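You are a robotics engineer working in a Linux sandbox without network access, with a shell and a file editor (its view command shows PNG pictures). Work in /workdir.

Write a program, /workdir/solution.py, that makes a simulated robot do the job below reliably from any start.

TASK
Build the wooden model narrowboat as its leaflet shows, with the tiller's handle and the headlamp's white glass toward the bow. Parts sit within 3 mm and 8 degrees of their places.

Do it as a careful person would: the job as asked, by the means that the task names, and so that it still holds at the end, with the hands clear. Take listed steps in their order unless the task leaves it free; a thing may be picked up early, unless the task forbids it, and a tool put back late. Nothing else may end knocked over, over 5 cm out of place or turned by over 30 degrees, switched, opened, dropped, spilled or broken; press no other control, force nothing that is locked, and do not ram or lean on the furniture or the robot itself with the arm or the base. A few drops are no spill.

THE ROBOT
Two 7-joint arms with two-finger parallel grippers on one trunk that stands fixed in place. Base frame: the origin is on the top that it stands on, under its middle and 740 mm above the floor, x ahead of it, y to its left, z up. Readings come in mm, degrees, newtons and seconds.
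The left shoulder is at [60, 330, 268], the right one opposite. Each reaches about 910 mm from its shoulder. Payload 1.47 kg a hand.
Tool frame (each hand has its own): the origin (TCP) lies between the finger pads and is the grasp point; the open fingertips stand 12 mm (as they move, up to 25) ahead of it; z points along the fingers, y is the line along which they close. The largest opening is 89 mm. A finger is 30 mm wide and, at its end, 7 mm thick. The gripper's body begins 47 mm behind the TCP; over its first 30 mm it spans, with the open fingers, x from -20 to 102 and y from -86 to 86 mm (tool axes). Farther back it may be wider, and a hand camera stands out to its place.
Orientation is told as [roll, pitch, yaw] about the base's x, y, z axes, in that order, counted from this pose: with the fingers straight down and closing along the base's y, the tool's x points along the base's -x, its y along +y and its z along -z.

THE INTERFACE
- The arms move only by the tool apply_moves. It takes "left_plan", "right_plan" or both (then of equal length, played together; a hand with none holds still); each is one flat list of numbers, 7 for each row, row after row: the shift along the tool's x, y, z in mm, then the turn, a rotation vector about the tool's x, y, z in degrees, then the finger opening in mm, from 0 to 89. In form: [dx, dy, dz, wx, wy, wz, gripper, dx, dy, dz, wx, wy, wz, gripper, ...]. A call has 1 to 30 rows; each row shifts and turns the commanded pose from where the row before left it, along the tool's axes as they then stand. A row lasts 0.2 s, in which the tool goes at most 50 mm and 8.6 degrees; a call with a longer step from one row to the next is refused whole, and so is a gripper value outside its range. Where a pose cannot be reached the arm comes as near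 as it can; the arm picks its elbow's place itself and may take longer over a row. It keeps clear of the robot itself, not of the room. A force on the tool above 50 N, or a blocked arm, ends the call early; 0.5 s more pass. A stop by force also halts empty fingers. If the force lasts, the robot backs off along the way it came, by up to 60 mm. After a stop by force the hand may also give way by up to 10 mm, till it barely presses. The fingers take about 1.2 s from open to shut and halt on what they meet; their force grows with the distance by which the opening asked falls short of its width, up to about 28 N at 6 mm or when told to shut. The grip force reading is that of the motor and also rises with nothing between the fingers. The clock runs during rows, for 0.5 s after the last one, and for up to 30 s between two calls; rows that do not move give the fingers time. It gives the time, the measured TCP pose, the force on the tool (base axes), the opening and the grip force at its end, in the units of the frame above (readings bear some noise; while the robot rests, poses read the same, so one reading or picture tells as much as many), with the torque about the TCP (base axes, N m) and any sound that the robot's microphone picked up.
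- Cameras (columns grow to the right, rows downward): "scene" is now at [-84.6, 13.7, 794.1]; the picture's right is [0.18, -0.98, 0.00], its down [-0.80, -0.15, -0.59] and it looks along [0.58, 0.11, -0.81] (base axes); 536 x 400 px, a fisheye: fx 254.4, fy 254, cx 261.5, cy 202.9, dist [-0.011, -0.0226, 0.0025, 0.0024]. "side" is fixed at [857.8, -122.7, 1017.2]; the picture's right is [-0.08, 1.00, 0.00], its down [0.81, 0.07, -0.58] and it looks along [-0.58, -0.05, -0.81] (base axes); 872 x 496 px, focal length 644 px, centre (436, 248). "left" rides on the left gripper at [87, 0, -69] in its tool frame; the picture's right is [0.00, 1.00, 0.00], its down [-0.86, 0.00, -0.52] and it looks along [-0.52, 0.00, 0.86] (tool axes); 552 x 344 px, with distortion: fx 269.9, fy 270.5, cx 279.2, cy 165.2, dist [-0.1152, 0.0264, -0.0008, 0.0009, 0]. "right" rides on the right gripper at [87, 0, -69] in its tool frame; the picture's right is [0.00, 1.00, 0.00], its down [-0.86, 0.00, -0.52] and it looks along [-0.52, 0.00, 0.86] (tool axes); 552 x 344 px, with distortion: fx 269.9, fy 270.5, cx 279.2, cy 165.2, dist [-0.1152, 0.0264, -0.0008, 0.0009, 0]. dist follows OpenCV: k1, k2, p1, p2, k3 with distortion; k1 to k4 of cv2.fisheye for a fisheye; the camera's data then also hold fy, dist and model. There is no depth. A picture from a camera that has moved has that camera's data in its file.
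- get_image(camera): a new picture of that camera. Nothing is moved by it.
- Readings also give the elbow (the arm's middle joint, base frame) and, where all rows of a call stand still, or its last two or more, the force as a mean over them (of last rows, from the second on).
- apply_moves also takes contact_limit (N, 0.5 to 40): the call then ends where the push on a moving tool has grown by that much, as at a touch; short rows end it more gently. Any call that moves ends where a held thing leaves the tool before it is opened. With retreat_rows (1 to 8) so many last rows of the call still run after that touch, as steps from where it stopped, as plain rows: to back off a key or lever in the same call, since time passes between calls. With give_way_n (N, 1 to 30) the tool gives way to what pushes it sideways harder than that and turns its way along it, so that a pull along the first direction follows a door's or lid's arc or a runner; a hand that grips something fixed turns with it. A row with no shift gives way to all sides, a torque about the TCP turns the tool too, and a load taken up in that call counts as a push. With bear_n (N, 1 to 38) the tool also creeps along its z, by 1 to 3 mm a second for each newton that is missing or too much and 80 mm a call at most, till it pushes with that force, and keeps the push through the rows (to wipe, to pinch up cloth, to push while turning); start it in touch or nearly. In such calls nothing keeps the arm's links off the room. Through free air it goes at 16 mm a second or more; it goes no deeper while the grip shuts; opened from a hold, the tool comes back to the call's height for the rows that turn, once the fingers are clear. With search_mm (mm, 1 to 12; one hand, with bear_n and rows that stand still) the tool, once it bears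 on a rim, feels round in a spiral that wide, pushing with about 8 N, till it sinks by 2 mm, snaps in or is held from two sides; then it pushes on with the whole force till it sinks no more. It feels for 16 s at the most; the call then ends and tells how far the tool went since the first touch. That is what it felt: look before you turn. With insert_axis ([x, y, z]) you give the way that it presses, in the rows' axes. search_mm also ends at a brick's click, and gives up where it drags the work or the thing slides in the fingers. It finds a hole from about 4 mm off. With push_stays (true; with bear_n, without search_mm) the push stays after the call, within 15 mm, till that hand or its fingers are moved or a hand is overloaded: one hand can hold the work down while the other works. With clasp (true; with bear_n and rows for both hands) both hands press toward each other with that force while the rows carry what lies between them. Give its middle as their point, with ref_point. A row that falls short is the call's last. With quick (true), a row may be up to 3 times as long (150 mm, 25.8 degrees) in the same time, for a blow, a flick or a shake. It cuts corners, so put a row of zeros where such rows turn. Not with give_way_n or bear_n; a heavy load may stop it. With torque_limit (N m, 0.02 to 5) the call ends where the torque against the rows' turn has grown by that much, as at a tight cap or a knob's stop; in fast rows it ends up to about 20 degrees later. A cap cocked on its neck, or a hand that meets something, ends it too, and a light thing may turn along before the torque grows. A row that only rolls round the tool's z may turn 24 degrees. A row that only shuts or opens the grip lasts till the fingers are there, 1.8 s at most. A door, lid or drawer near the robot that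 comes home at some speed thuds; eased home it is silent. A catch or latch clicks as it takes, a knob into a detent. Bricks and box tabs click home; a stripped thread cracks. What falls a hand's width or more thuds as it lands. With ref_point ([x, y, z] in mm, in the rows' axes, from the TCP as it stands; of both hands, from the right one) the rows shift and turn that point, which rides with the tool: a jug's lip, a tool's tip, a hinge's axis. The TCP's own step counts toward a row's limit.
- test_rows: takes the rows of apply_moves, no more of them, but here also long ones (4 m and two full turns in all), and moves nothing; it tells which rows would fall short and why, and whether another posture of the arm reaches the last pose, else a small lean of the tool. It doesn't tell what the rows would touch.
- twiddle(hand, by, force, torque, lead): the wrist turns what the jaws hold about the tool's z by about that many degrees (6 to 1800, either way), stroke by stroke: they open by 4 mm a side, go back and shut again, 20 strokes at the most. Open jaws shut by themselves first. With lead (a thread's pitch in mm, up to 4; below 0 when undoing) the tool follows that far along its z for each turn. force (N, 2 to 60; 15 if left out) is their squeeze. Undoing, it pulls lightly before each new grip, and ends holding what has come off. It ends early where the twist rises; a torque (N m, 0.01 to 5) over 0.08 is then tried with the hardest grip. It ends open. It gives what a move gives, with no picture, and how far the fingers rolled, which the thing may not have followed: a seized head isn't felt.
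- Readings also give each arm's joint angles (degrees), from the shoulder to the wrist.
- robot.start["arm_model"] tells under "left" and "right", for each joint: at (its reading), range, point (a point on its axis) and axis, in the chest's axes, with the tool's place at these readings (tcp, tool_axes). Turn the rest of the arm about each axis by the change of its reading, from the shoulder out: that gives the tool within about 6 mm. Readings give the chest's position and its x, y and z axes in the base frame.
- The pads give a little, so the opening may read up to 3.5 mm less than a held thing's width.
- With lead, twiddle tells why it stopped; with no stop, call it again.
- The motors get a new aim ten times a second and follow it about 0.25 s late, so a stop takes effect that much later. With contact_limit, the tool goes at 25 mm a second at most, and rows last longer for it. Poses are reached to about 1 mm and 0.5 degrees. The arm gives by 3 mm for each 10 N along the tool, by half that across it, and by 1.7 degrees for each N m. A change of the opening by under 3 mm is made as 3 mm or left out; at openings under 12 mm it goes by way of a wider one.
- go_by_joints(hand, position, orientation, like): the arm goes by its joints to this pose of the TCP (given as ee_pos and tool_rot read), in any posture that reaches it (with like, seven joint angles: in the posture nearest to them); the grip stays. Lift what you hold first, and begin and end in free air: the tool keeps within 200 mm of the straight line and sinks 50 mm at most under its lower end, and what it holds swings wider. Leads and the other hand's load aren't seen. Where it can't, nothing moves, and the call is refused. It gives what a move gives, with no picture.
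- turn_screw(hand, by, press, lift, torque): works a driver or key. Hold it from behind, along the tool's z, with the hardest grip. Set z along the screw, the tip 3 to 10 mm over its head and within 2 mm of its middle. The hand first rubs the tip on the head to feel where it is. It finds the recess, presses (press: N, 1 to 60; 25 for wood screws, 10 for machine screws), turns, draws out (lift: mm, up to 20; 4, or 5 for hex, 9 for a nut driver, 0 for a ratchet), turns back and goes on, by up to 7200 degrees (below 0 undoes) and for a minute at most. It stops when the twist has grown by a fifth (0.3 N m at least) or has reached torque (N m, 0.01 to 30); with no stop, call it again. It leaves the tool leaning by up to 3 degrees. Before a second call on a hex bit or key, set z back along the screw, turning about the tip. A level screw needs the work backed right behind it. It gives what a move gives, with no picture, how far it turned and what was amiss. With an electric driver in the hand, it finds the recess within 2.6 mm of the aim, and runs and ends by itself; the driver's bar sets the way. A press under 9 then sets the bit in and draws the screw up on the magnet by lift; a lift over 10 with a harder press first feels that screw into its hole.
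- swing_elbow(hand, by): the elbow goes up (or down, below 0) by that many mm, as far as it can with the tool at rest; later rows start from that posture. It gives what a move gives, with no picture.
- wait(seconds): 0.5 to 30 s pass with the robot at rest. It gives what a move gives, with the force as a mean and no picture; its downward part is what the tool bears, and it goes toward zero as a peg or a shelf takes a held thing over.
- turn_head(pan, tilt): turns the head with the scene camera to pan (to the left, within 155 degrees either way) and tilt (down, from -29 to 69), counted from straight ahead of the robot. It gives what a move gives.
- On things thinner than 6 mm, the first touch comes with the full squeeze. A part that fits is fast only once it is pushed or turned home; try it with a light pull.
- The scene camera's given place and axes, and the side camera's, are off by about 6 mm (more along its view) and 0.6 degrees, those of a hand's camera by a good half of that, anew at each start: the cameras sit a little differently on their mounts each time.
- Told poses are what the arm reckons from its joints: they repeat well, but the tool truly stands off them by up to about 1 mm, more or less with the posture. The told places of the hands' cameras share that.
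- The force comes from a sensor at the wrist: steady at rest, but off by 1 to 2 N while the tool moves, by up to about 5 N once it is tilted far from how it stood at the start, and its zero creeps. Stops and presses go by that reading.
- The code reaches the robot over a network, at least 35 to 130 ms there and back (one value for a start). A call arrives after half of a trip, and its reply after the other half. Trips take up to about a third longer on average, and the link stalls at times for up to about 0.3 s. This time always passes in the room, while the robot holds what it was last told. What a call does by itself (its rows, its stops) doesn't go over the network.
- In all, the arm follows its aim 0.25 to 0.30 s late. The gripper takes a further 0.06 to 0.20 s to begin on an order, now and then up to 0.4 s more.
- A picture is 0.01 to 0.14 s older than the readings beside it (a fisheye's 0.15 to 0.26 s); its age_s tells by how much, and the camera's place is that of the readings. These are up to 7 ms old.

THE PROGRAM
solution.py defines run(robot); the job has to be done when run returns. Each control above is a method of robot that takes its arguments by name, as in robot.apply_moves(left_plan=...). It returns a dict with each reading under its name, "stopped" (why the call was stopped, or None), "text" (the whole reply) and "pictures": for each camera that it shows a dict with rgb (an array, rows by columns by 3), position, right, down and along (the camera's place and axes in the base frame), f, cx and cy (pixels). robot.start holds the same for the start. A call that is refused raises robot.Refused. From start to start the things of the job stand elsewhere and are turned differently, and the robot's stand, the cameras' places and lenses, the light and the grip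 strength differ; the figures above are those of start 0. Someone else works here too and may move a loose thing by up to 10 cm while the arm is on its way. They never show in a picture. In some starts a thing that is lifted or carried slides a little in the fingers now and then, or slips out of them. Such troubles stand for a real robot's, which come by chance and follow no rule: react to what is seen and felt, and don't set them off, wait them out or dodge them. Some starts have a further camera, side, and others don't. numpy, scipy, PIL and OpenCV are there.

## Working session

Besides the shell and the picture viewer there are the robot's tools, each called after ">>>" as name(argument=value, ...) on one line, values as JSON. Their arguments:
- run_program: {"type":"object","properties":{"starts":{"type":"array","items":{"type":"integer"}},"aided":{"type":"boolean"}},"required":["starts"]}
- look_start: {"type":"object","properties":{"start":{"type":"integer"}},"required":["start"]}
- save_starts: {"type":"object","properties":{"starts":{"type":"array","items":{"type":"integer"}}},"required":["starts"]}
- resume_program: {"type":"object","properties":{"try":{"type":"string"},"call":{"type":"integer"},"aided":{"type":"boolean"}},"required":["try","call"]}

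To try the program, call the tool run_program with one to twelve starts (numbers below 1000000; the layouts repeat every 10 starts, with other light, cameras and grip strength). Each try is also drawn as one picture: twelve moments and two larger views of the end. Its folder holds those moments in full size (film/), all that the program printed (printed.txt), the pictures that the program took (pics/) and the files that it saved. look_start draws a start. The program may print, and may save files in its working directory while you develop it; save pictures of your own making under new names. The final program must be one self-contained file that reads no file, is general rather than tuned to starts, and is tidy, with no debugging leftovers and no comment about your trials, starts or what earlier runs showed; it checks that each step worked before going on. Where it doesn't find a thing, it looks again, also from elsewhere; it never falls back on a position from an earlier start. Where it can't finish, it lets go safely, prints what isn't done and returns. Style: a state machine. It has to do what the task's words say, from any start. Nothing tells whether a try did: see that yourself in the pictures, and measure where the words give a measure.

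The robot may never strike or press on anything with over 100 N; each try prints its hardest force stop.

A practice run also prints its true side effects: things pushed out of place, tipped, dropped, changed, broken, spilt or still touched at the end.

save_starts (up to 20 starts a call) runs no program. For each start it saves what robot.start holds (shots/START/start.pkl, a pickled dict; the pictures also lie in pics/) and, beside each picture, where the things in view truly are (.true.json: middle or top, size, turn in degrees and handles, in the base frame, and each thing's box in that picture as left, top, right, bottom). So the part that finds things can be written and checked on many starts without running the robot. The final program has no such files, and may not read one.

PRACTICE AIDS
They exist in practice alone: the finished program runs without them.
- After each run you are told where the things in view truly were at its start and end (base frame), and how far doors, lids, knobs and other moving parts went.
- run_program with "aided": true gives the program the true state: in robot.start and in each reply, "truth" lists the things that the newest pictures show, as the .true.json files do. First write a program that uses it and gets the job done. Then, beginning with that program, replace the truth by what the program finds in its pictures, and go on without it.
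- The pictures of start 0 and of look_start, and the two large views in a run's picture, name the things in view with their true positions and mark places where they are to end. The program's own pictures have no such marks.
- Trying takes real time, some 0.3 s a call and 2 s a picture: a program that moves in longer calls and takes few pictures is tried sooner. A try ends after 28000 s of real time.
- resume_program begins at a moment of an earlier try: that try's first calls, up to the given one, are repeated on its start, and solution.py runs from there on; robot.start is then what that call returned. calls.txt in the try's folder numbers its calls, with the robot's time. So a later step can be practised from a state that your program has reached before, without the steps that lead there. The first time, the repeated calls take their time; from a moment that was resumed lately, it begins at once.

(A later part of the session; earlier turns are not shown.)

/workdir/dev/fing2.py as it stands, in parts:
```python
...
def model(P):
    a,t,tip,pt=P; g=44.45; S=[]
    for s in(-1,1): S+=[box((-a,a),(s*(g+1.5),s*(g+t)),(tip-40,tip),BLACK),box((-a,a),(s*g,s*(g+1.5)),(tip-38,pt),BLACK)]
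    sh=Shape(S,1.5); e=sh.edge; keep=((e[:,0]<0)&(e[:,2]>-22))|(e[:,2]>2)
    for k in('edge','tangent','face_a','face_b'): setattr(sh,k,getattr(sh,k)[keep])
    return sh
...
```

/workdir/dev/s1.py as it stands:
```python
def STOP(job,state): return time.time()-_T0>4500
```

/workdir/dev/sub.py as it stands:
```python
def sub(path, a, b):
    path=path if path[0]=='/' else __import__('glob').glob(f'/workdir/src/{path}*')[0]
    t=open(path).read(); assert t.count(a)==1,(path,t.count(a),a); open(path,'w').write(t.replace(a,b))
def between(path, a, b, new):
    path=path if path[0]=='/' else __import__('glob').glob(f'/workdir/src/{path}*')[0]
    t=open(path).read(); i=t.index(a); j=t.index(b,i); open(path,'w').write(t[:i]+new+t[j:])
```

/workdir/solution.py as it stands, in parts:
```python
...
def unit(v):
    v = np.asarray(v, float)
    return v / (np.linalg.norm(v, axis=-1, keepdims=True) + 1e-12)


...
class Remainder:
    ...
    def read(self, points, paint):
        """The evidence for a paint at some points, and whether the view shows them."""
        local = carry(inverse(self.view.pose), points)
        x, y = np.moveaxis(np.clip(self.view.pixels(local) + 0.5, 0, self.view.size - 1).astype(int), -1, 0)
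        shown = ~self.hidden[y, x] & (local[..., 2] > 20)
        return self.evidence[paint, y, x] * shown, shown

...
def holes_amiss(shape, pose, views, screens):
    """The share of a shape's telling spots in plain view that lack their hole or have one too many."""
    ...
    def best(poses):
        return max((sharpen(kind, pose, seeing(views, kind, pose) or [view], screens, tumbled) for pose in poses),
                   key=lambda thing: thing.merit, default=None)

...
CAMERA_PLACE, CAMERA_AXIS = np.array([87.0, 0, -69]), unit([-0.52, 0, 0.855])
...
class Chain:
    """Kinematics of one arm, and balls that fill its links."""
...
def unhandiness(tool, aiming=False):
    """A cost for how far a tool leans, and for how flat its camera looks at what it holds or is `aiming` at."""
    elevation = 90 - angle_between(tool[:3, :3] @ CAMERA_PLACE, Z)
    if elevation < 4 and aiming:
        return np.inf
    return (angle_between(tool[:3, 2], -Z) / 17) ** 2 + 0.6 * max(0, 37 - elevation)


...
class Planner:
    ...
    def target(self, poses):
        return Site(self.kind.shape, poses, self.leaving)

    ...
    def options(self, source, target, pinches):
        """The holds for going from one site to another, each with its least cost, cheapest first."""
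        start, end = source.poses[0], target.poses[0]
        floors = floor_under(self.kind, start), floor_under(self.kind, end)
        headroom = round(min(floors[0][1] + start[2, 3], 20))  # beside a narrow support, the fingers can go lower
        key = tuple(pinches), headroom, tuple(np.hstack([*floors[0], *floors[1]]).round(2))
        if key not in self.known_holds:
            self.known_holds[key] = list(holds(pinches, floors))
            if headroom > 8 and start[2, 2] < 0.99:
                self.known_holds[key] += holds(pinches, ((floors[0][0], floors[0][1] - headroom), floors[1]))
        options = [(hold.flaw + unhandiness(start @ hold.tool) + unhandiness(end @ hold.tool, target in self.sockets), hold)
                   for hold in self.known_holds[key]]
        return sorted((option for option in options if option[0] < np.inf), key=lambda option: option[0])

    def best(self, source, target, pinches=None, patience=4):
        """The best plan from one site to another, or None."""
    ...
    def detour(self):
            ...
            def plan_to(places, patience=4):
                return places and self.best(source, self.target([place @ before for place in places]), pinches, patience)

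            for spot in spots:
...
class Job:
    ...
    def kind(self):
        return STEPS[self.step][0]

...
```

```bash
cd /workdir && cat src/c_vision.py src/c_vision2.py | cut -c1-200
```

```text
# ---------------------------------------------------------------- seeing

# For each paint, and last for the table: mean and spread of brightness, redness and blueness (see View._tints).
TINTS = np.array([
    [(-0.45, 0.66, 0.14), (0.32, 0.17, 0.11)], [(-0.73, -0.55, -0.09), (0.30, 0.19, 0.10)],
    [(-0.75, -0.42, 0.65), (0.38, 0.14, 0.14)], [(-0.10, 0.46, -0.25), (0.32, 0.10, 0.20)],
    [(-0.08, 0.12, -0.55), (0.30, 0.10, 0.20)], [(-0.30, 0.11, -0.56), (0.38, 0.10, 0.22)],
    [(-1.40, -0.06, 0.16), (0.42, 0.07, 0.10)], [(0.22, -0.11, 0.14), (0.20, 0.04, 0.05)],
    [(-0.10, -0.15, 0.23), (0.20, 0.03, 0.04)], [(-0.82, 0.01, 0.18), (0.24, 0.05, 0.06)],
    [(-0.05, 0.01, -0.02), (0.30, 0.05, 0.08)], [(0.03, -0.10, 0.18), (0.25, 0.04, 0.05)],
    [(-0.08, 0.01, -0.01), (0.26, 0.04, 0.055)]], "f4")
TYPICAL_TABLE = np.array([5.2, 0.2, -0.33], "f4")


def paint_evidence(tints):
    """For each paint and for the table, how much each pixel looks like it: from -1 to 1."""
    distances = np.array([np.sqrt(cv2.transform(np.square((tints - mean) / spread), np.ones((1, 3))))
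                          for mean, spread in TINTS])
    rival = np.minimum(distances[TABLE], 3.2)
    evidence = np.clip((rival - distances) / 1.5, -1, 1)
    evidence[TABLE] = np.clip(3 - distances[TABLE], -1, 1)
    return evidence.astype("f2")


class Camera:
    """A hand's camera: how it truly sits on its mount, and how the bare table looks to it."""

    def __init__(self, picture, tool):
        self.place = inverse(tool) @ told_pose(picture)
        self.offset = np.eye(4)
        self.table_tints = []  # as seen from high up


def told_pose(picture):
    axes = np.array([picture["right"], picture["down"], picture["along"]]).T
    return frame(picture["position"], Rotation.from_matrix(axes).as_matrix())


class View:
    """One picture, with what stood in front of the camera as it was taken."""

    def __init__(self, picture, camera, opening):
        self.camera, self.told = camera, told_pose(picture)
        self.tool = self.told @ inverse(camera.place)
        self.fingers = moved(finger_solids(round(opening)), self.tool)
        self.focal = np.array([picture["f"], picture["fy"]], "f4")
        self.middle, self.dist = np.array([picture["cx"], picture["cy"]], "f4"), np.array(picture["dist"], "f4")
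        self.colours = cv2.GaussianBlur(picture["rgb"].astype("f4"), (0, 0), 0.6)
        self.size = np.array(self.colours.shape[1::-1])
        self.grid = np.mgrid[0:self.size[0]:2, 0:self.size[1]:2].T + 0.5  # the middles of blocks of four pixels
        self.evidence = paint_evidence(self._tints())

    @property
    def pose(self):
        return self.told @ self.camera.offset

    def _tints(self):
        """Each pixel's brightness, redness and blueness, counted from the table's."""
        tints = np.log(self.colours + 12) @ np.array([[0.5, 1, 0], [0.4, -1, -1], [0.1, 0, 1]], "f4")
        pixels = self.grid[::3, ::3].reshape(-1, 2).astype(int)
        x, y, _ = self.on_level(pixels, 0).T
        ground = tints[pixels[:, 1], pixels[:, 0]][(x > 0) & (x < 390) & (abs(y) < 480)]
        known = self.camera.table_tints
        table = np.median(known, axis=0) if known else TYPICAL_TABLE
        for spread in [(0.45, 0.05, 0.06)] if known else [(0.7, 0.15, 0.15), (0.5, 0.1, 0.1), (0.5, 0.07, 0.07)]:
            bare = (abs(ground - table) < spread).all(1)
            if bare.sum() > 300:
                table = np.median(ground[bare], axis=0)
        if bare.sum() > 300 and self.pose[2, 3] > 300:
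            known.append(table)
        return tints - table

    def pixels(self, points):
        """Where points, given in the camera's frame, show in the picture."""
        depth = np.maximum(points[..., 2], 1)
        x, y = points[..., 0] / depth, points[..., 1] / depth
        k1, k2, p1, p2, k3 = self.dist
        r = np.minimum(x * x + y * y, 4)
        gain = 1 + r * (k1 + r * (k2 + r * k3))
        return np.stack([x * gain + 2 * p1 * x * y + p2 * (r + 2 * x * x),
                         y * gain + p1 * (r + 2 * y * y) + 2 * p2 * x * y], -1) * self.focal + self.middle

    def rays(self, pixels):
        """The directions of pixels in the base frame."""
        plain = (np.reshape(pixels, (-1, 1, 2)).astype(float) - self.middle) / self.focal
        plain = cv2.undistortPointsIter(plain, np.eye(3), self.dist, None, None, (cv2.TERM_CRITERIA_COUNT, 12, 0))
        return unit(np.c_[plain[:, 0], np.ones(len(plain))]) @ self.pose[:3, :3].T

    def on_level(self, pixels, height):
        eye, rays = self.pose[:3, 3], self.rays(pixels)
        return eye + rays * ((height - eye[2]) / np.minimum(rays[:, 2:], -1e-6))

    def inside(self, pixels, margin=0):
        return ((pixels >= margin) & (pixels <= self.size - 1 - margin)).all(-1)

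    def shows(self, points, screens=(), margin=5):
        """Which of some points are in the picture and not hidden."""
        eye = self.pose[:3, 3]
        local = carry(inverse(self.pose), points)
        depth = cast([*self.fingers, *screens], eye, unit(points - eye))[0]
        return self.inside(self.pixels(local), margin) & (local[:, 2] > 20) & (
            depth > np.linalg.norm(local, axis=1) - 2)

    def sample(self, image, pixels):
        pixels = pixels.astype("f4")
        return cv2.remap(image, pixels[..., 0], pixels[..., 1], cv2.INTER_CUBIC, borderMode=cv2.BORDER_REPLICATE)

    def paint_at(self, pixels, paints):
        """From -1 to 1, how much pixels look like those paints."""
        spots = np.clip(np.rint(pixels), 0, self.size - 1).astype(int)
        return self.evidence[paints, spots[..., 1], spots[..., 0]].astype(float)


def outline(view, shape, pose, screens, margin):
    """The shape's edge points that the view should show: index, pixel, normal there, paints on both sides."""
    seen = inverse(view.pose) @ pose
    eye = inverse(seen)[:3, 3]
    a, b = (((eye - shape.edge) * face).sum(1) > 0 for face in (shape.face_a, shape.face_b))
    points = carry(seen, shape.edge)
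    pixels = view.pixels(points)
    sharp = (shape.face_a * shape.face_b).sum(1) < 0.8
    index = np.flatnonzero(((a != b) | (a & b & sharp)) & view.inside(pixels, margin + 2) & (points[:, 2] > 20))
    if not len(index):
        return index, np.zeros((0, 2)), np.zeros((0, 2)), np.zeros((2, 0), int)
    pixels, distance = pixels[index], np.linalg.norm(points[index], axis=1)
    along = view.pixels(points[index] + 0.1 * shape.tangent[index] @ seen[:3, :3].T) - pixels
    normals = unit(along[:, ::-1] * [1, -1])

    def beside(steps):
        return view.rays(np.vstack([pixels + step * normals for step in steps]))

    depth, paint, facing = (np.array(np.split(part, 2)) for part in
                            cast(shape.solids, eye, beside((-0.3, 0.3)) @ pose[:3, :3]))
    hidden = cast([*view.fingers, *screens], view.pose[:3, 3], beside((-margin, 0, margin)))[0].reshape(3, -1)
    good = (abs(depth.min(0) - distance - 0.75) < 2.25) & (hidden[1] > distance - 1.5)
    good &= hidden.min(0) > distance - 3 - 2 * margin * distance / view.focal[0]
    good &= (paint[0] != paint[1]) | ((facing[0] * facing[1]).sum(1) < 0.5)
    return index[good], pixels[good], normals[good], paint[:, good]


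def find_edges(view, pixels, normals, paints, reach):
    """How far along each normal the likeliest edge lies, and how clear it is."""
    steps = np.arange(-reach - 1, reach + 1.01, 0.5)
    spots = pixels[:, None] + steps[:, None] * normals[:, None]
    colours = view.sample(view.colours, spots)
    slope = np.linalg.norm(colours[:, 2:] - colours[:, :-2], axis=2)
    before, here, after = slope[:, :-2], slope[:, 1:-1], slope[:, 2:]
    steps, spots = steps[2:-2], spots[:, 2:-2]
    merit = np.where((here > before) & (here >= after), np.sqrt(here), 0) * np.exp(-0.5 * (steps / reach) ** 2)
    for side, paint in zip((-2, 2), paints):
        likeness = view.paint_at(spots + side * normals[:, None], paint[:, None])
        merit *= np.where(paint[:, None] < 0, 1, 1.6 + likeness)
    best = np.arange(len(merit)), merit.argmax(1)
    bend = np.minimum(before[best] - 2 * here[best] + after[best], -1e-6)
    shift = steps[best[1]] + np.clip(0.25 * (before[best] - after[best]) / bend, -0.5, 0.5)
    return shift, np.where(merit[best] > 0, np.clip((here[best] - 3) / 9, 0, 1), 0)


def stiffness(shifts, turns, axes=np.eye(3)):
    """How firmly a pose is believed, from its spreads along and about some axes."""
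    both = np.kron(np.eye(2), axes)
    return both @ np.diag(np.r_[np.broadcast_to(shifts, 3), np.broadcast_to(turns, 3)] ** -2.0) @ both.T


def depth_belief(view, point, spread):
    """The belief that a point keeps its distance from a camera, which one picture tells poorly."""
    sight = unit(point - view.pose[:3, 3])
    return block_diag(np.outer(sight, sight) / spread ** 2, np.zeros((3, 3)))


def edge_equations(view, shape, pose, screens, reach):
    """How the found edges' misses change with the thing's pose and with the camera's, the misses, their weights."""
    index, pixels, normals, paints = outline(view, shape, pose, screens, max(reach, 2.5))
    if len(index) < 6:
        return np.zeros((0, 12)), np.zeros(0), np.zeros(0)
    shift, clear = find_edges(view, pixels, normals, paints, reach)
    points = carry(pose, shape.edge[index])
    local = carry(inverse(view.pose), points)
    pull = np.array([((view.pixels(local + 0.01 * axis) - pixels) * normals).sum(1) for axis in np.eye(3)]).T / 0.01
    outer = pull @ view.pose[:3, :3].T
    rates = np.c_[outer, np.radians(np.cross(points - carry(pose, shape.centre), outer)),
                  -pull, -np.radians(np.cross(local, pull))]
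    return rates, shift, clear * np.where((paints[0] == paints[1]), 0.4, 1)


@dataclasses.dataclass
class Fit:
    pose: np.ndarray
    support: float  # the share of the outline that lies on edges
    points: int
    firmness: np.ndarray


def refine(shape, pose, views, belief, screens=(), reaches=(4, 2.5, 1.5, 1.5), calibrate=False, start=None):
    """Fits a shape's outline to the pictures, held to `pose` by the 6x6 `belief`.

    With `calibrate`, the views' camera is fitted on its mount as well.
    """
    camera, believed = views[0].camera, pose
    pose = pose if start is None else start
    free = 12 if calibrate else 6
    prior = block_diag(belief, stiffness(4, 0.7))[:free, :free]
    for reach in reaches:
        parts = [edge_equations(view, shape, pose, screens, reach) for view in views]
        rates, misses, clear = (np.concatenate(column) for column in zip(*parts))
        share = np.concatenate([np.full(len(part[1]), min(1, 60 / (part[2].sum() + 1))) for part in parts])
        drift = np.r_[carry(pose, shape.centre) - carry(believed, shape.centre), rotvec_of(pose @ inverse(believed)),
                      camera.offset[:3, 3], rotvec_of(camera.offset)][:free]
        rates, step, scale = rates[:, :free], np.zeros(free), reach / 4
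        for softness in (3, 2, 1.3, 1, 1, 1):
            weights = share * clear / (scale ** 2 + ((misses - rates @ step) / softness) ** 2)
            firmness = rates.T @ (rates * weights[:, None]) + prior
            step = np.linalg.solve(firmness, rates.T @ (weights * misses) - prior @ drift)
        pose = nudge(pose, step[:6], shape.centre)
        if calibrate:
            camera.offset = camera.offset @ frame(step[6:9]) @ turn(step[9:])
    on_edge = (clear > 0.1) & (abs(misses - rates @ step) < 0.8)
    return Fit(pose, on_edge.sum() / max(len(misses), 1), len(misses), firmness[:6, :6])


# ---------------------------------------------------------------- finding things

FIELD = np.array([(-80, -700), (680, 700)])  # corners of the area in which things are sought
CERTAIN = 0.66  # a merit that needs no second look
PLAIN = 0.78  # a merit that overrules what was believed to lie in the same place
LEAFLET_MARGIN = Solid(*(box((x - 1, x + 1), (-210, 210), (z, z + 1), GREY).low for x, z in ((-1, 0), (10, 24))), GREY)
COLOURS = (RED, GREEN, BLUE, ORANGE, YELLOW, BRASS)
# For each paint of the large things, the paints that cannot be mistaken for it.
STANDING_OUT = {RED: (CREAM, GREEN, BLUE), GREEN: (CREAM, RED, BLUE), BLUE: (CREAM, RED, GREEN), PINE: (),
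                CREAM: (*COLOURS, BLACK), BLACK: (*COLOURS, CREAM), GREY: COLOURS, WALNUT: COLOURS, WHITE: ()}


class Thing:
    """One thing of a kind, where it is believed to be."""

    def __init__(self, kind, pose, merit=0.0):
        if kind is RING and pose[2, 2] < 0:
            pose = nudge(pose, np.r_[0, 0, 0, 180 * pose[:3, 0]], kind.shape.centre)
        if kind.folds == ROUND:
            up = pose[2, :3]
            pose = pose @ turn(Z * np.degrees(np.arctan2(up[1], up[0])))
        self.kind, self.pose, self.merit = kind, pose, merit
        self.solids = moved(kind.shape.solids, pose)
        self.centre = carry(pose, kind.shape.centre)
        self.bounds = box(*zip(kind.shape.corners.min(0), kind.shape.corners.max(0)), GREY).moved(pose)

    def share_inside(self, other):
        """How much of its surface, pegs aside, lies well within another thing."""
        skin = self.kind.shape.skin[self.kind.shape.skin[:, 2] > 0]
        return (other.kind.shape.clearance(carry(inverse(other.pose) @ self.pose, skin)) < -1).mean()

    def overlaps(self, other):
        return (max(self.share_inside(other), other.share_inside(self)) > 0.15
                or np.linalg.norm(self.centre - other.centre) < 9)


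def off_rest(kind, pose):
    """The turn that sets a part square on the side that it comes nearest to resting on."""
    ups = np.array([carry(spin, rest[2, :3]) for rest in kind.rests for spin in kind.turns]) @ pose[:3, :3].T
    return rotvec_of(swing(ups[ups[:, 2].argmax()], Z))


def rested(kind, pose):
    """The pose, set square on the side that it nearly rests on and on the table that it nearly touches."""
    if np.linalg.norm(off_rest(kind, pose)) < 7:
        pose = nudge(pose, np.r_[0, 0, 0, off_rest(kind, pose)], kind.shape.centre)
    grounded = kind.grounded(pose)
    return grounded if pose[2, 3] - grounded[2, 3] < 2.5 else pose


def solids_of(things):
    """The solids of the things that can hide a part; none is sought behind the leaflet."""
    return [solid for thing in things if thing.kind is not LEAFLET for solid in thing.solids]


def cover(view, outlines):
    """The pixels within the convex outlines of some sets of points, and just round them."""
    mask, seen = np.zeros(view.size[::-1], np.uint8), inverse(view.pose)
    for points in outlines:
        local = carry(seen, points)
        if (local[:, 2] > 20).sum() > 2:
            pixels = np.clip(view.pixels(local[local[:, 2] > 20]), -2000, 2000)
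            cv2.fillConvexPoly(mask, cv2.convexHull(np.rint(pixels).astype(np.int32)), 1)
    return cv2.dilate(mask, np.ones((5, 5))) > 0


class Remainder:
    """What a view shows besides the fingers and the things that are known."""

    def __init__(self, view, known):
        self.view, self.evidence = view, view.evidence.astype("f4")
< truncated lines 294-308 >
... [*view.fingers, *TRUNK]])
        self.hidden[[0, -1]] = self.hidden[:, [0, -1]] = True
        self.evidence[:, self.hidden] = 0

    def painted(self, kind):
        speck = np.ones((2, 2) if kind.small else (5, 5))
        gap = np.ones([2 * int(900 / max(self.view.pose[2, 3], 130)) + 1] * 2)
        mask = (self.evidence[list(kind.keys)].max(0) > 0.6).astype(np.uint8)
        return cv2.morphologyEx(cv2.morphologyEx(mask, cv2.MORPH_OPEN, speck), cv2.MORPH_CLOSE, gap)

    def patches(self, kind):
        """For each patch that could be a thing of that kind: how likely it is one, its pixel, and its place."""
        view, shape = self.view, kind.shape
        count, labels, stats, middles = cv2.connectedComponentsWithStats(self.painted(kind))
        if count == 1:
            return
        eye, rays = view.pose[:3, 3], view.rays(middles[1:])
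        behind = eye[2] + np.minimum(cast(self.solids, eye, rays)[0], 1e4) * np.minimum(rays[:, 2], -0.1)
        spots = view.on_level(middles[1:], np.maximum(behind, 0)[:, None] + 12)
        scale = np.linalg.norm(spots - eye, axis=1) / view.focal[0]
        share = stats[1:, 4] * scale ** 2 / (shape.skin_area * np.isin(shape.skin_paint, kind.keys).sum() / 3)
        within = ((spots[:, :2] > FIELD[0]) & (spots[:, :2] < FIELD[1])).all(1)
        short = stats[1:, 2:4].max(1) * scale < 4 * shape.radius
        for k in np.flatnonzero(within & short & (share > 0.12) & (share < 5)):
            patch = (labels == k + 1).astype(np.uint8)
            around = cv2.dilate(patch, np.ones((15, 15))) > cv2.dilate(patch, np.ones((7, 7)))
            ground = (self.ground[around & ~self.hidden].sum() + 1) / ((around & ~self.hidden).sum() + 2)
            yield min(share[k], 1 / share[k]) * (ground ** 3 if kind.small else 1), middles[k + 1], spots[k]

    def read(self, points, paint):
        """The evidence for a paint at some points, and whether the view shows them."""
        local = carry(inverse(self.view.pose), points)
        x, y = np.moveaxis(np.clip(self.view.pixels(local) + 0.5, 0, self.view.size - 1).astype(int), -1, 0)
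        shown = ~self.hidden[y, x] & (local[..., 2] > 20)
        return self.evidence[paint, y, x] * shown, shown

    def denies(self, kind, spot):
        """Whether the view shows that place plainly, and none of the kind's paints there."""
        points = spot + np.mgrid[-8:9:4, -8:9:4, 0:1].reshape(3, -1).T
        return self.read(points, TABLE)[0].min() > -0.9 and all(
            shown.all() and evidence.max() < 0.3 for evidence, shown in (self.read(points, key) for key in kind.keys))

    def score(self, shape, rotations, places, step):
        """How well the paints of every so many points of a shape match in each of many poses."""
        view, seen = self.view, inverse(self.view.pose)
        rotations = (seen[:3, :3] @ rotations).transpose(0, 2, 1)
        points = shape.skin[::step] @ rotations + carry(seen, places)[:, None]
        facing = -(shape.skin_normal[::step] @ (rotations @ unit(points.mean(1))[:, :, None]))[..., 0]
        spots = np.clip(view.pixels(points.astype("f4")) + 0.5, 0, view.size - 1).astype(int)
        return (np.maximum(facing, 0) * self.evidence[shape.skin_paint[::step], spots[..., 1], spots[..., 0]]).sum(1)


def rough_poses(kind, remainders, starts, tumbled):
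    """The best poses near some starting ones, sought by sliding and turning them: on their level, or any way."""
    shape, random = kind.shape, np.random.default_rng(0)
    headings = np.arange(0, 360 / (2 if kind.folds == 2 else 1), 30)
    turned = [(k, nudge(start, np.r_[0, 0, 0, Z * heading], shape.centre)) for k, start in enumerate(starts)
              for heading in (headings[:1] if kind.folds == ROUND and abs(start[2, 2]) > 0.99 else headings)]
    origins, poses = map(np.array, zip(*turned))
    rotations, centres = poses[:, :3, :3], poses[:, :3, :3] @ shape.centre + poses[:, :3, 3]
    brood, step = 16 if kind.small and not tumbled else 32, len(shape.skin) // 110 + 1
    stride = min(shape.radius, 80) / 3 if tumbled else shape.radius / 3
    spread = np.array([stride, stride, 0.6 * stride * tumbled, 14 * tumbled, 14 * tumbled, 14])
    for size in np.geomspace(1, 0.08, 12 if tumbled else 7):
        steps = random.normal(0, size, (len(centres), brood, 6)) * spread
        steps *= random.uniform(0.3 - 0.3 * tumbled, 1.3, steps.shape) * (np.arange(brood) > 0)[:, None]
        spins = Rotation.from_rotvec(steps[..., 3:].reshape(-1, 3), degrees=True).as_matrix().reshape(-1, brood, 3, 3)
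        tried, middles = spins @ rotations[:, None], centres[:, None] + steps[..., :3]
        middles[..., 2] = np.maximum(middles[..., 2], (tried[..., 2, :] @ (shape.centre - shape.corners).T).max(-1))
        places = (middles - tried @ shape.centre).reshape(-1, 3)
        scores = sum(part.score(shape, tried.reshape(-1, 3, 3), places, step if size > 0.3 else 1)
                     for part in remainders).reshape(-1, brood)
        rows = np.argsort(-scores.max(1))
        leaders = np.sort(np.unique(origins[rows], return_index=True)[1])
        rows = np.r_[rows[leaders], np.delete(rows, leaders)][:max(16, int(0.75 * len(rows)))]
        best = rows, scores[rows].argmax(1)
        origins, rotations, centres, scores = origins[rows], tried[best], middles[best], scores[best]
    kept = []
    for origin, rotation, centre, score in zip(origins, rotations, centres, scores):
        pose = frame(centre - rotation @ shape.centre, rotation)
        if score > max(0, 0.65 * scores[0]) and all(
                (origin != k and not tumbled) or difference(kind, pose, other)[1] > 24 for k, other in kept):
            kept.append((origin, pose))
    return [pose for _, pose in kept[:len(starts) + (4 if kind.small else 1)]]


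def difference(kind, a, b):
    """Distance and angle between two poses of a kind, as far as they can be told apart."""
    apart = gap_between(a, b, kind.shape.centre)[0]
    if kind.folds == ROUND:
        angle = angle_between(a[:3, 2], b[:3, 2])
        return apart, min(angle, 180 - angle) if kind is RING else angle
    return apart, min(gap_between(a @ spin, b)[1] for spin in kind.turns)


def holes_amiss(shape, pose, views, screens):
    """The share of a shape's telling spots in plain view that lack their hole or have one too many."""
    cross, wrong = np.array([X, Y, -X, -Y]), []
    for view, (point, normal, hole) in itertools.product(views, shape.spots):
        points = carry(pose, point + np.vstack([0 * X, 1.8 * cross, 7.5 * cross]))
        if unit(view.pose[:3, 3] - points[0]) @ pose[:3, :3] @ normal > 0.4 and view.shows(points, screens).all():
            light = view.sample(view.colours, view.pixels(carry(inverse(view.pose), points))[None])[0].max(1)
            wrong.append((light[:5].min() < 0.7 * np.median(light[5:])) != hole)
    return np.mean(wrong or [0])


def merit_of(shape, pose, views, screens):
    """From 0 to 1, how well the pictures bear a pose out: by its edges, paints and holes, and what lies round it."""
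    edges, spill, paints = [], [], []
    for view in views:
        index, pixels, normals, sides = outline(view, shape, pose, screens, 2.5)
        if len(index) < 6:
            continue
        shift, clear = find_edges(view, pixels, normals, sides, 2)
        telling = (sides[0] != sides[1]) & (sides != PINE).all(0)
        edges += list(((clear > 0.1) * np.exp(-0.5 * (shift / 0.9) ** 2))[telling])
        outside = pixels + np.where(sides[0] < 0, -4, 4)[:, None] * normals
        spill += list(view.paint_at(outside, sides.max(0))[telling & (sides.min(0) < 0)] > 0.5)
        skin = carry(pose, shape.skin)
        facing = (unit(view.pose[:3, 3] - skin) * (shape.skin_normal @ pose[:3, :3].T)).sum(1) > 0.3
        bare = facing & (shape.skin_paint != PINE) & view.shows(skin, screens, 2)
        paints += list(view.paint_at(view.pixels(carry(inverse(view.pose), skin[bare])), shape.skin_paint[bare]))
    if min(len(edges), len(spill), len(paints)) < 10:
        return 0.0
    return (np.mean(edges) * (1 - 0.7 * np.mean(spill)) * np.clip(0.5 + 0.6 * np.mean(paints), 0, 1)
            * (1 - 0.5 * holes_amiss(shape, pose, views, screens)))


def seeing(views, kind, pose, most=3):
    """The views that show most of a thing, nearest first."""
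    points = carry(pose, kind.shape.skin[::len(kind.shape.skin) // 24])
    shares = [view.shows(points).mean() for view in views]
    ranks = [np.linalg.norm(view.pose[:3, 3] - points.mean(0)) / (share + 0.01) for view, share in zip(views, shares)]
    return [views[k] for k in np.argsort(ranks) if shares[k] > (0.4 if kind.small else 0.2)][:most]


def sharpen(kind, pose, views, screens, tumbled=False):
    """The thing near a rough pose, fitted to its edges."""
    lift, tilt = (5, 8) if tumbled else (1.5, 6) if kind.small else (0.25, 0.4)
    belief = stiffness((8, 8, lift), (tilt, tilt, 12 if kind.small else 5))
    pose = refine(kind.shape, pose, views, belief, screens, (8, 5, 3, 2, 1.5)).pose
    pose = min([pose] + [pose @ flip for flip in kind.flips], key=lambda pose: holes_amiss(kind.shape, pose, views, screens))
    sunken = carry(pose, kind.shape.corners)[:, 2].min() < -6
    return Thing(kind, pose, 0.0 if sunken else merit_of(kind.shape, pose, views, screens))


def sightings(kind, remainders):
    """Each patch of a kind's paints once, the likeliest first: how likely, its view, its pixel and its place."""
    patches = [(fit * 0.3 ** sum(kind.small and other.denies(kind, spot) for other in remainders if other is not part),
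                part.view, pixel, spot) for part in remainders for fit, pixel, spot in part.patches(kind)]
    kept = []
    for fit, view, pixel, spot in sorted(patches, key=lambda patch: -patch[0]):
        if fit > 0.08 and all(np.linalg.norm(spot - other) > kind.shape.radius + 6 for *_, other in kept):
            kept.append((fit, view, pixel, spot))
    return kept


def explain(kind, view, pixel, remainders, screens, tumbled):
    """The thing of that kind that best explains the patch at a pixel, or None."""
    eye, ray = view.pose[:3, 3], view.rays(pixel)[0]
    rests = kind.rests + ([frame(Z * kind.perch)] if kind.perch else [])
    depth, _, normal = cast(screens, eye, ray[None])
    level = (eye + depth[0] * ray)[2] if normal[0, 2] > 0.9 else 0
    if tumbled:
        downs = [down for down in itertools.product((-1, 0, 1), repeat=3) if 0 < np.abs(down).sum() < 3
                 and (kind.folds == 1 or down[1] >= 0) and (kind.folds != ROUND or down[0] == 0)]
        rests = [kind.lying(down, level) for down in downs]
    elif level:
        rests += [raised(rest, level) for rest in [*kind.rests, np.eye(4)]]
    centres = [carry(rest, kind.shape.centre) for rest in rests]
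    starts = [frame(view.on_level(pixel, centre[2])[0] - centre) @ rest for rest, centre in zip(rests, centres)]
    views = [part.view for part in remainders]
    near = views if tumbled else [view] + seeing(views, kind, starts[0])

    def best(poses):
        return max((sharpen(kind, pose, seeing(views, kind, pose) or [view], screens, tumbled) for pose in poses),
                   key=lambda thing: thing.merit, default=None)

    thing = best(rough_poses(kind, [part for part in remainders if part.view in near], starts, tumbled)[:10])
    other = thing and best(thing.pose @ spin for spin in kind.lookalikes)
    return other if other and other.merit > thing.merit else thing


def discover(kinds, views, known, near=None, tumbled=False):
    """The things of some kinds that the views show besides those known; each patch goes to the kind it fits best.

    They are sought lying on one of their sides or, if `tumbled`, leaning any way.
    """
    remainders, screens, offers = [Remainder(view, known) for view in views], solids_of(known), []
    for kind in kinds:
        places = [place for place in sightings(kind, remainders)
                  if near is None or np.linalg.norm((place[3] - near)[:2]) < 20 + kind.shape.radius + 30 * tumbled]
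        for _, view, pixel, _ in places[:4]:
            thing = explain(kind, view, pixel, remainders, screens, tumbled)
            if thing and thing.merit > 0.3:
                offers.append(thing)
                if thing.merit > CERTAIN and not kind.small:
                    break
    found = []
    for thing in sorted(offers, key=lambda offer: -offer.merit):
        wanted = sum(other.kind is thing.kind for other in found) < thing.kind.count
        standing = [other for other in known if thing.merit < PLAIN or other.kind in FIXTURES]
        if wanted and not any(thing.overlaps(other) for other in found + standing):
            found.append(thing)
    return found


def identify(kinds, views, known, spot):
    """The thing of one of some kinds that close views show at a place, however it lies; or None."""
    found = discover(kinds, views, known, spot)[:1]
    merit = max([thing.merit for thing in found] + [0.4])
    if merit < 0.85 and (len(kinds) <= 2 or (found and merit < CERTAIN)):
        leaning = discover(kinds if len(kinds) <= 2 else [found[0].kind], views, known, spot, tumbled=True)
        found = [thing for thing in leaning if thing.merit > merit + 0.05] + found
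    return next((thing for thing in found if thing.merit > 0.4), None)


def find_fixture(kind, views, known, cell=6):
    """A large thing that stands level, found by matching its top against maps of the whole field; or None."""
    shape, remainders = kind.sought, [Remainder(view, known) for view in views]
    grid = np.moveaxis(np.mgrid[FIELD[0, 0]:FIELD[1, 0]:cell, FIELD[0, 1]:FIELD[1, 1]:cell, 0:1], 0, -1)[:, :, 0]
    upward = shape.skin_normal[:, 2] > 0.3
    layers = np.c_[shape.skin_paint, np.rint(shape.skin[:, 2] / 8) * 8].astype(int)
    rim, headings, (rows, columns) = int(shape.radius / cell) + 12, np.arange(0, 360, 4), grid.shape[:2]
    scores = np.zeros((len(headings), rows, columns), "f4")
    for paint, height in np.unique(layers[upward], axis=0):
        points = shape.skin[upward & (layers == (paint, height)).all(1)]
        evidence, shown = np.sum([part.read(grid + Z * height, paint) for part in remainders], axis=0)
        chart = np.pad(evidence / (shown + 0.3), rim).astype("f4")
        for score, heading in zip(scores, headings):
            for i, j in np.rint(carry(turn(Z * heading), points)[:, :2] / cell).astype(int) + rim:
                score += chart[i:i + rows, j:j + columns]
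    things = []
    for _ in range(3):
        k, row, column = np.unravel_index(scores.argmax(), scores.shape)
        pose = flat(*grid[row, column, :2], headings[k])
        things.append(sharpen(kind, pose, seeing(views, kind, pose) or views, solids_of(known)))
        alike = (headings - headings[k] + 20) % 360 <= 40
        scores[alike, max(row - 4, 0):row + 5, max(column - 4, 0):column + 5] = -np.inf
    best = max(things, key=lambda thing: thing.merit)
    return best if best.merit > 0.3 else None
```

```bash
cd /workdir && grep -n "CAMERA_AXIS\|\.firmness" src/*.py dev/*.py | cut -c1-140 | head -5; sed -n 84,153p src/d_body.py; sed -n 1,29p src/e_motion.py; sed -n 260,345p src/e_motion.py; sed -n 66,84p src/c_vision2.py
```

```text
src/d_body.py:8:CAMERA_PLACE, CAMERA_AXIS = np.array([87.0, 0, -69]), unit([-0.52, 0, 0.855])
dev/final_v1.py:917:CAMERA_PLACE, CAMERA_AXIS = np.array([87.0, 0, -69]), unit([-0.52, 0, 0.855])
    UPPER_ARM, FOREARM, WRIST = slice(0, 7), slice(7, 18), slice(18, None)
    RADII = np.array([50.0] * 10 + [42] * 6 + [36] * 2 + [44] * 2 + [42] * 4)
    EASY_RANGES = np.array([(-175, 175), (-75, 105), (-110, 110), (0, 180), (-140, 140), (-50, 175), (-175, 175)])

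    def __init__(self, start, hand):
        model, chest = start["arm_model"][hand], np.array(start["chest position"])
        self.zero, self.limits = np.array(model["at"]), np.clip(Chain.EASY_RANGES, *np.hsplit(np.array(model["range"]), 2))
        self.points, self.axes = np.array(model["point"]) + chest, unit(model["axis"])
        self.tool = frame(np.array(model["tcp"]) + chest, np.array(model["tool_axes"]).T)
        self.cross = np.array([np.cross(np.eye(3), axis) for axis in self.axes])
        self.mirror = 1 if hand == "right" else -1
        self.seeds = np.random.default_rng(0).uniform(
            [-120, -60, -40, 50, -120, -40, -175], [120, 50, 40, 170, 120, 120, 175], (24, 7))

    def forward(self, joints):
        """Tool poses, and each joint's point and axis, for rows of joint angles."""
        angles = np.radians(np.atleast_2d(joints) - self.zero)[:, :, None, None]
        turns = np.eye(3) + np.sin(angles) * self.cross + (1 - np.cos(angles)) * (self.cross @ self.cross)
        count = len(angles)
        rotation, shift = np.tile(np.eye(3), (count, 1, 1)), np.zeros((count, 3))
        points, axes = np.empty((2, count, 7, 3))
        for j in range(7):
            points[:, j], axes[:, j] = rotation @ self.points[j] + shift, rotation @ self.axes[j]
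            rotation = rotation @ turns[:, j]
            shift = points[:, j] - rotation @ self.points[j]
        tools = np.tile(np.eye(4), (count, 1, 1))
        tools[:, :3, :3], tools[:, :3, 3] = rotation @ self.tool[:3, :3], rotation @ self.tool[:3, 3] + shift
        return tools, points, axes

    def solve(self, goal, seeds, elbow=None, rounds=30):
        """Postures at `goal` from each seed, and which of them are good; `elbow` draws joint 3."""
        joints = np.array(np.atleast_2d(seeds), float)
        for left in range(rounds, 0, -1):
            tools, points, axes = self.forward(joints)
            turns = Rotation.from_matrix(goal[..., :3, :3] @ tools[:, :3, :3].transpose(0, 2, 1))
            miss = np.c_[(goal[..., :3, 3] - tools[:, :3, 3]) / 200, turns.as_rotvec()]
            rates = np.concatenate([np.cross(axes, tools[:, None, :3, 3] - points) / 200, axes], 2)
            back = rates @ np.linalg.inv(rates.transpose(0, 2, 1) @ rates + 1e-3 * np.eye(6))
            pull = np.zeros_like(joints)
            if elbow is not None and left > 6:
                pull[:, 2] = np.radians(elbow - joints[:, 2]) * 0.6
            step = pull + (back @ (miss - (pull[:, None] @ rates)[:, 0])[..., None])[..., 0]
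            joints += np.degrees(step * np.minimum(1, 0.6 / (abs(step).max(1, keepdims=True) + 1e-9)))
            if elbow is not None:
                joints[:, ::2] = (joints[:, ::2] + 180) % 360 - 180
                joints[:, 3] = np.clip(joints[:, 3], 25, 190)
        return joints, (np.linalg.norm(miss, axis=1) < 4e-3) & (self.slack(joints) > 2.5)

    def slack(self, joints):
        return np.minimum(joints - self.limits[:, 0], self.limits[:, 1] - joints).min(-1)

    def awkwardness(self, joints):
        near_end = np.clip(18 - np.minimum(joints - self.limits[:, 0], self.limits[:, 1] - joints), 0, None)
        return (0.5 * abs(joints[..., 2]) + 0.15 * abs(joints[..., 4]) + 4 * near_end.sum(-1)
                + 1.5 * np.clip(15 - joints[..., 5], 0, 60) + 2 * np.clip(45 - joints[..., 3], 0, None))

    def balls(self, joints):
        """Tool poses and the centres of the balls, for rows of joint angles."""
        tools, p, a = self.forward(joints)
        shoulder, upper, elbow, wrist = p[:, 1], p[:, 2], p[:, 3], p[:, 4]
        along = unit(np.sign(((wrist - elbow) * a[:, 4]).sum(1))[:, None] * a[:, 4])
        back = [tools[:, :3, 3] - d * tools[:, :3, 2] for d in (160, 200, 240, 262)]
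        a = a * self.mirror
        centres = [shoulder + (upper - shoulder) * t for t in (0, 0.25, 0.5, 0.75, 1)]
        centres += [shoulder + a[:, 1] * 72, shoulder + a[:, 1] * 65 + (upper - shoulder) * 0.3]
        centres += [elbow + a[:, 3] * d for d in (-60, 0, 55)] + [wrist - along * 305 - a[:, 3] * 55]
        centres += [wrist - along * d for d in (290, 240, 190, 140, 50)]
        centres += [wrist - along * d - a[:, 5] * e for d, e in ((110, 45), (55, 72))]
        centres += [wrist - a[:, 5] * d for d in (0, 72)] + back
        return tools, np.stack(centres, 1)


# ---------------------------------------------------------------- motion

FAR = 60.0  # clearances beyond this are not told apart
CRUISE = 62.0  # the height that clears a loose part wherever it lies
CARRYING_PACE = 10.0  # per row; a part that slips out at that speed does not roll far
LONGEST_LEG = np.array([50, 50, 60, 60, 90, 70, 200])  # for each joint, in one move by the joints
GIVE = np.array([0.15, 0.15, 0.3])  # how far a newton pushes the tool along its axes
PARK_JOINTS = np.array([-168.0, 12, 0, 40, 0, 128, 0])  # leans an idle arm back, away from the table
FELL_SHORT = "it fell short"


class Trouble(Exception):
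    """A step did not work out."""


def clearance(solids, points, limit=FAR, table=0.0):
    """Each point's distance from the table and the solids, up to `limit`."""
    spots = points.reshape(-1, 3)
    least = np.minimum(spots[:, 2] - table, limit)
    low, high = spots.min(0) - limit, spots.max(0) + limit
    for solid in solids:
        if (solid.most > low).all() and (solid.least < high).all():
            near = np.flatnonzero(((spots > solid.least - limit) & (spots < solid.most + limit)).all(1))
            from_ball = np.linalg.norm(spots[near] - solid.centre, axis=1) - solid.radius
            least[near] = np.minimum(least[near], np.maximum(solid.clearance(spots[near]), from_ball))
    return least.reshape(points.shape[:-1])


    def advance(self, a, b):
        """The free postures on the straight way from a toward b, and whether they reach it."""
        steps = np.linspace(a, b, int((abs(b - a) * self.SWEEP).sum() / 3) + 2)
        away = abs(steps[:, None] - self.ends).max(2, keepdims=True)
        need = np.minimum((self.at_ends - 1.5 + away * (0.25, 0.4, 0.8)).min(1), self.wanted)
        for first in range(0, len(steps), 12):
            blocked = (self.margins(steps[first:first + 12]) < need[first:first + 12]).any(1)
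            if blocked.any():
                return steps[:first + blocked.argmax()], False
        return steps, True

    def free(self, a, b):
        return self.advance(a, b)[1]

    def grow(self, tree, target):
        """Extends a tree toward a posture. Returns the new way, or None, and whether it gets there."""
        way = min(tree, key=lambda way: (abs(way[-1] - target) * self.SWEEP).sum())
        steps, reached = self.advance(way[-1], target)
        if not reached and len(steps) < 4:
            return None, False
        tree.append(way + [steps[-1 if reached else -2]])
        return tree[-1], reached

    def shortened(self, way):
        kept, at = [], 0
        while at < len(way) - 1:
            at = next(k for k in range(len(way) - 1, at, -1) if k == at + 1 or self.free(way[at], way[k]))
            kept.append(way[at])
        return kept

    def spaced(self, way):
        """Postures along a way, one for each row of a slow move."""
        fine = np.vstack([np.linspace(a, b, int(abs(b - a).max()) + 2) for a, b in zip(way, way[1:])])
        tools = self.arm.chain.forward(fine)[0]
        turns = Rotation.from_matrix(tools[:, :3, :3])
        rows = np.max([np.linalg.norm(np.diff(tools[:, :3, 3], axis=0), axis=1) / CARRYING_PACE,
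                       np.degrees((turns[:-1].inv() * turns[1:]).magnitude()) / 6,
                       abs(np.diff(fine, axis=0)).max(1) / 6], axis=0)
        marks = np.r_[0, np.cumsum(rows)]
        even = np.linspace(0, marks[-1], int(marks[-1]) + 2)
        return np.transpose([np.interp(even, marks, column) for column in fine.T])

    def draped(self, route):
        """The route in close-set postures, each let down as far as is safe."""
        chain, steps = self.arm.chain, self.spaced([self.ends[0], *route])
        tools, lowered, count = chain.forward(steps)[0], steps.copy(), np.arange(len(steps))
        depths, sinking = np.zeros(len(steps)), count[1:-1]
        while len(sinking):
            depths[sinking] += 10
            lowered[sinking], good = chain.solve(raised(tools[sinking], -depths[sinking]), lowered[sinking], rounds=4)
            good &= (self.margins(lowered[sinking]) > self.wanted).all(1)
            depths[sinking[~good]] -= 10
            sinking = sinking[good]
        depths = (depths + CARRYING_PACE * abs(count[:, None] - count)).min(1)
        return self.spaced(chain.solve(raised(tools, -depths), steps, rounds=10)[0])

    def route(self, attempts=1500):
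        """The postures to pass through, the goal last; or None."""
        chain, random, (start, goal) = self.arm.chain, self.arm.random, self.ends
        if self.free(start, goal):
            return [goal]
        trees, tools = ([[start]], [[goal]]), chain.forward(self.ends)[0]
        for height in (40, 80, 130, 200):
            for tree, posture, good in zip(trees, *chain.solve(raised(tools, height), self.ends, rounds=10)):
                if good and self.free(tree[-1][-1], posture):
                    tree.append(tree[-1] + [posture])
            if self.free(trees[0][-1][-1], trees[1][-1][-1]):
                return self.shortened(trees[0][-1] + trees[1][-1][::-1])
        for attempt in range(attempts):
            side = attempt % 2
            via = start + (goal - start) * random.random() + random.normal(0, self.SPREAD * min(1 + attempt / 80, 3))
            via = np.clip(via, chain.limits[:, 0] + 8, chain.limits[:, 1] - 8)
            if chain.forward(via)[0][0, 2, 3] < tools[:, 2, 3].max() + 120 + 2 * attempt:
                way = self.grow(trees[side], via)[0]
                rest, joined = self.grow(trees[1 - side], way[-1]) if way else (None, False)
                if joined:
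                    return self.shortened((way + rest[-2::-1])[::1 - 2 * side])
        return None


def camera_pose(target, distance, bearing, elevation):
    """The tool pose from which its camera looks down at `target`, seen just clear of the fingers."""
    tool = turn(Z * bearing) @ tool_pose((0, 0, 0), (0, elevation - 53.0, 0))
    sight = carry(turn(Z * bearing) @ turn(Y * elevation), X)
    return frame(target - distance * sight - carry(tool, CAMERA_PLACE)) @ tool
    return cv2.dilate(mask, np.ones((5, 5))) > 0


class Remainder:
    """What a view shows besides the fingers and the things that are known."""

    def __init__(self, view, known):
        self.view, self.evidence = view, view.evidence.astype("f4")
        self.solids = solids_of(known)
        large = [solid for thing in known if not thing.kind.small for solid in thing.solids]
        large += [LEAFLET_MARGIN.moved(thing.pose) for thing in known if thing.kind is LEAFLET]
        expected = cast(large, view.pose[:3, 3], view.rays(view.grid))[1].reshape(view.grid.shape[:2])
        small = [carry(thing.pose, thing.kind.shape.edge) for thing in known if thing.kind.small]
        covers = [(cover(view, small), ())]
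        for paint, others in STANDING_OUT.items():
            mask = cv2.resize((expected == paint).astype(np.uint8), view.size, interpolation=cv2.INTER_NEAREST)
            covers.append((cv2.dilate(mask, np.ones((6, 6))) > 0, others))
        self.ground = self.evidence[TABLE] > 0
        for covered, others in covers:
```

```bash
cd /workdir && cat > /tmp/e.py <<'EOF'
exec(open('/workdir/dev/sub.py').read())
sub('d_body','''CAMERA_PLACE, CAMERA_AXIS = np.array([87.0, 0, -69]), unit([-0.52, 0, 0.855])''','''CAMERA_PLACE = np.array([87.0, 0, -69])''')
sub('d_body','''        self.zero, self.limits = np.array(model["at"]), np.clip(Chain.EASY_RANGES, *np.hsplit(np.array(model["range"]), 2))
''','''        self.zero = np.array(model["at"])
        self.limits = np.clip(Chain.EASY_RANGES, *np.hsplit(np.array(model["range"]), 2))
''')
sub('c_vision.py','''    points: int
    firmness: np.ndarray
''','''    points: int
''')
sub('c_vision.py',''', len(misses), firmness[:6, :6])''',''', len(misses))''')
sub('c_vision2','''    pose = min([pose] + [pose @ flip for flip in kind.flips], key=lambda pose: holes_amiss(kind.shape, pose, views, screens))
''','''    pose = min([pose] + [pose @ flip for flip in kind.flips],
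               key=lambda pose: holes_amiss(kind.shape, pose, views, screens))
''')
sub('g_grasp','''        options = [(hold.flaw + unhandiness(start @ hold.tool) + unhandiness(end @ hold.tool, target in self.sockets), hold)
''','''        aiming = target in self.sockets
        options = [(hold.flaw + unhandiness(start @ hold.tool) + unhandiness(end @ hold.tool, aiming), hold)
''')
sub('g_grasp','''                return places and self.best(source, self.target([place @ before for place in places]), pinches, patience)
''','''                poses = [place @ before for place in places]
                return poses and self.best(source, self.target(poses), pinches, patience)
''')
EOF
python /tmp/e.py; python build.py final && awk 'length>120{print FILENAME":"FNR": "$0}' solution.py; cp solution.py dev/final_v2.py; python build.py dev dev/s1.py
```

```text
2742 lines
2842 lines
```

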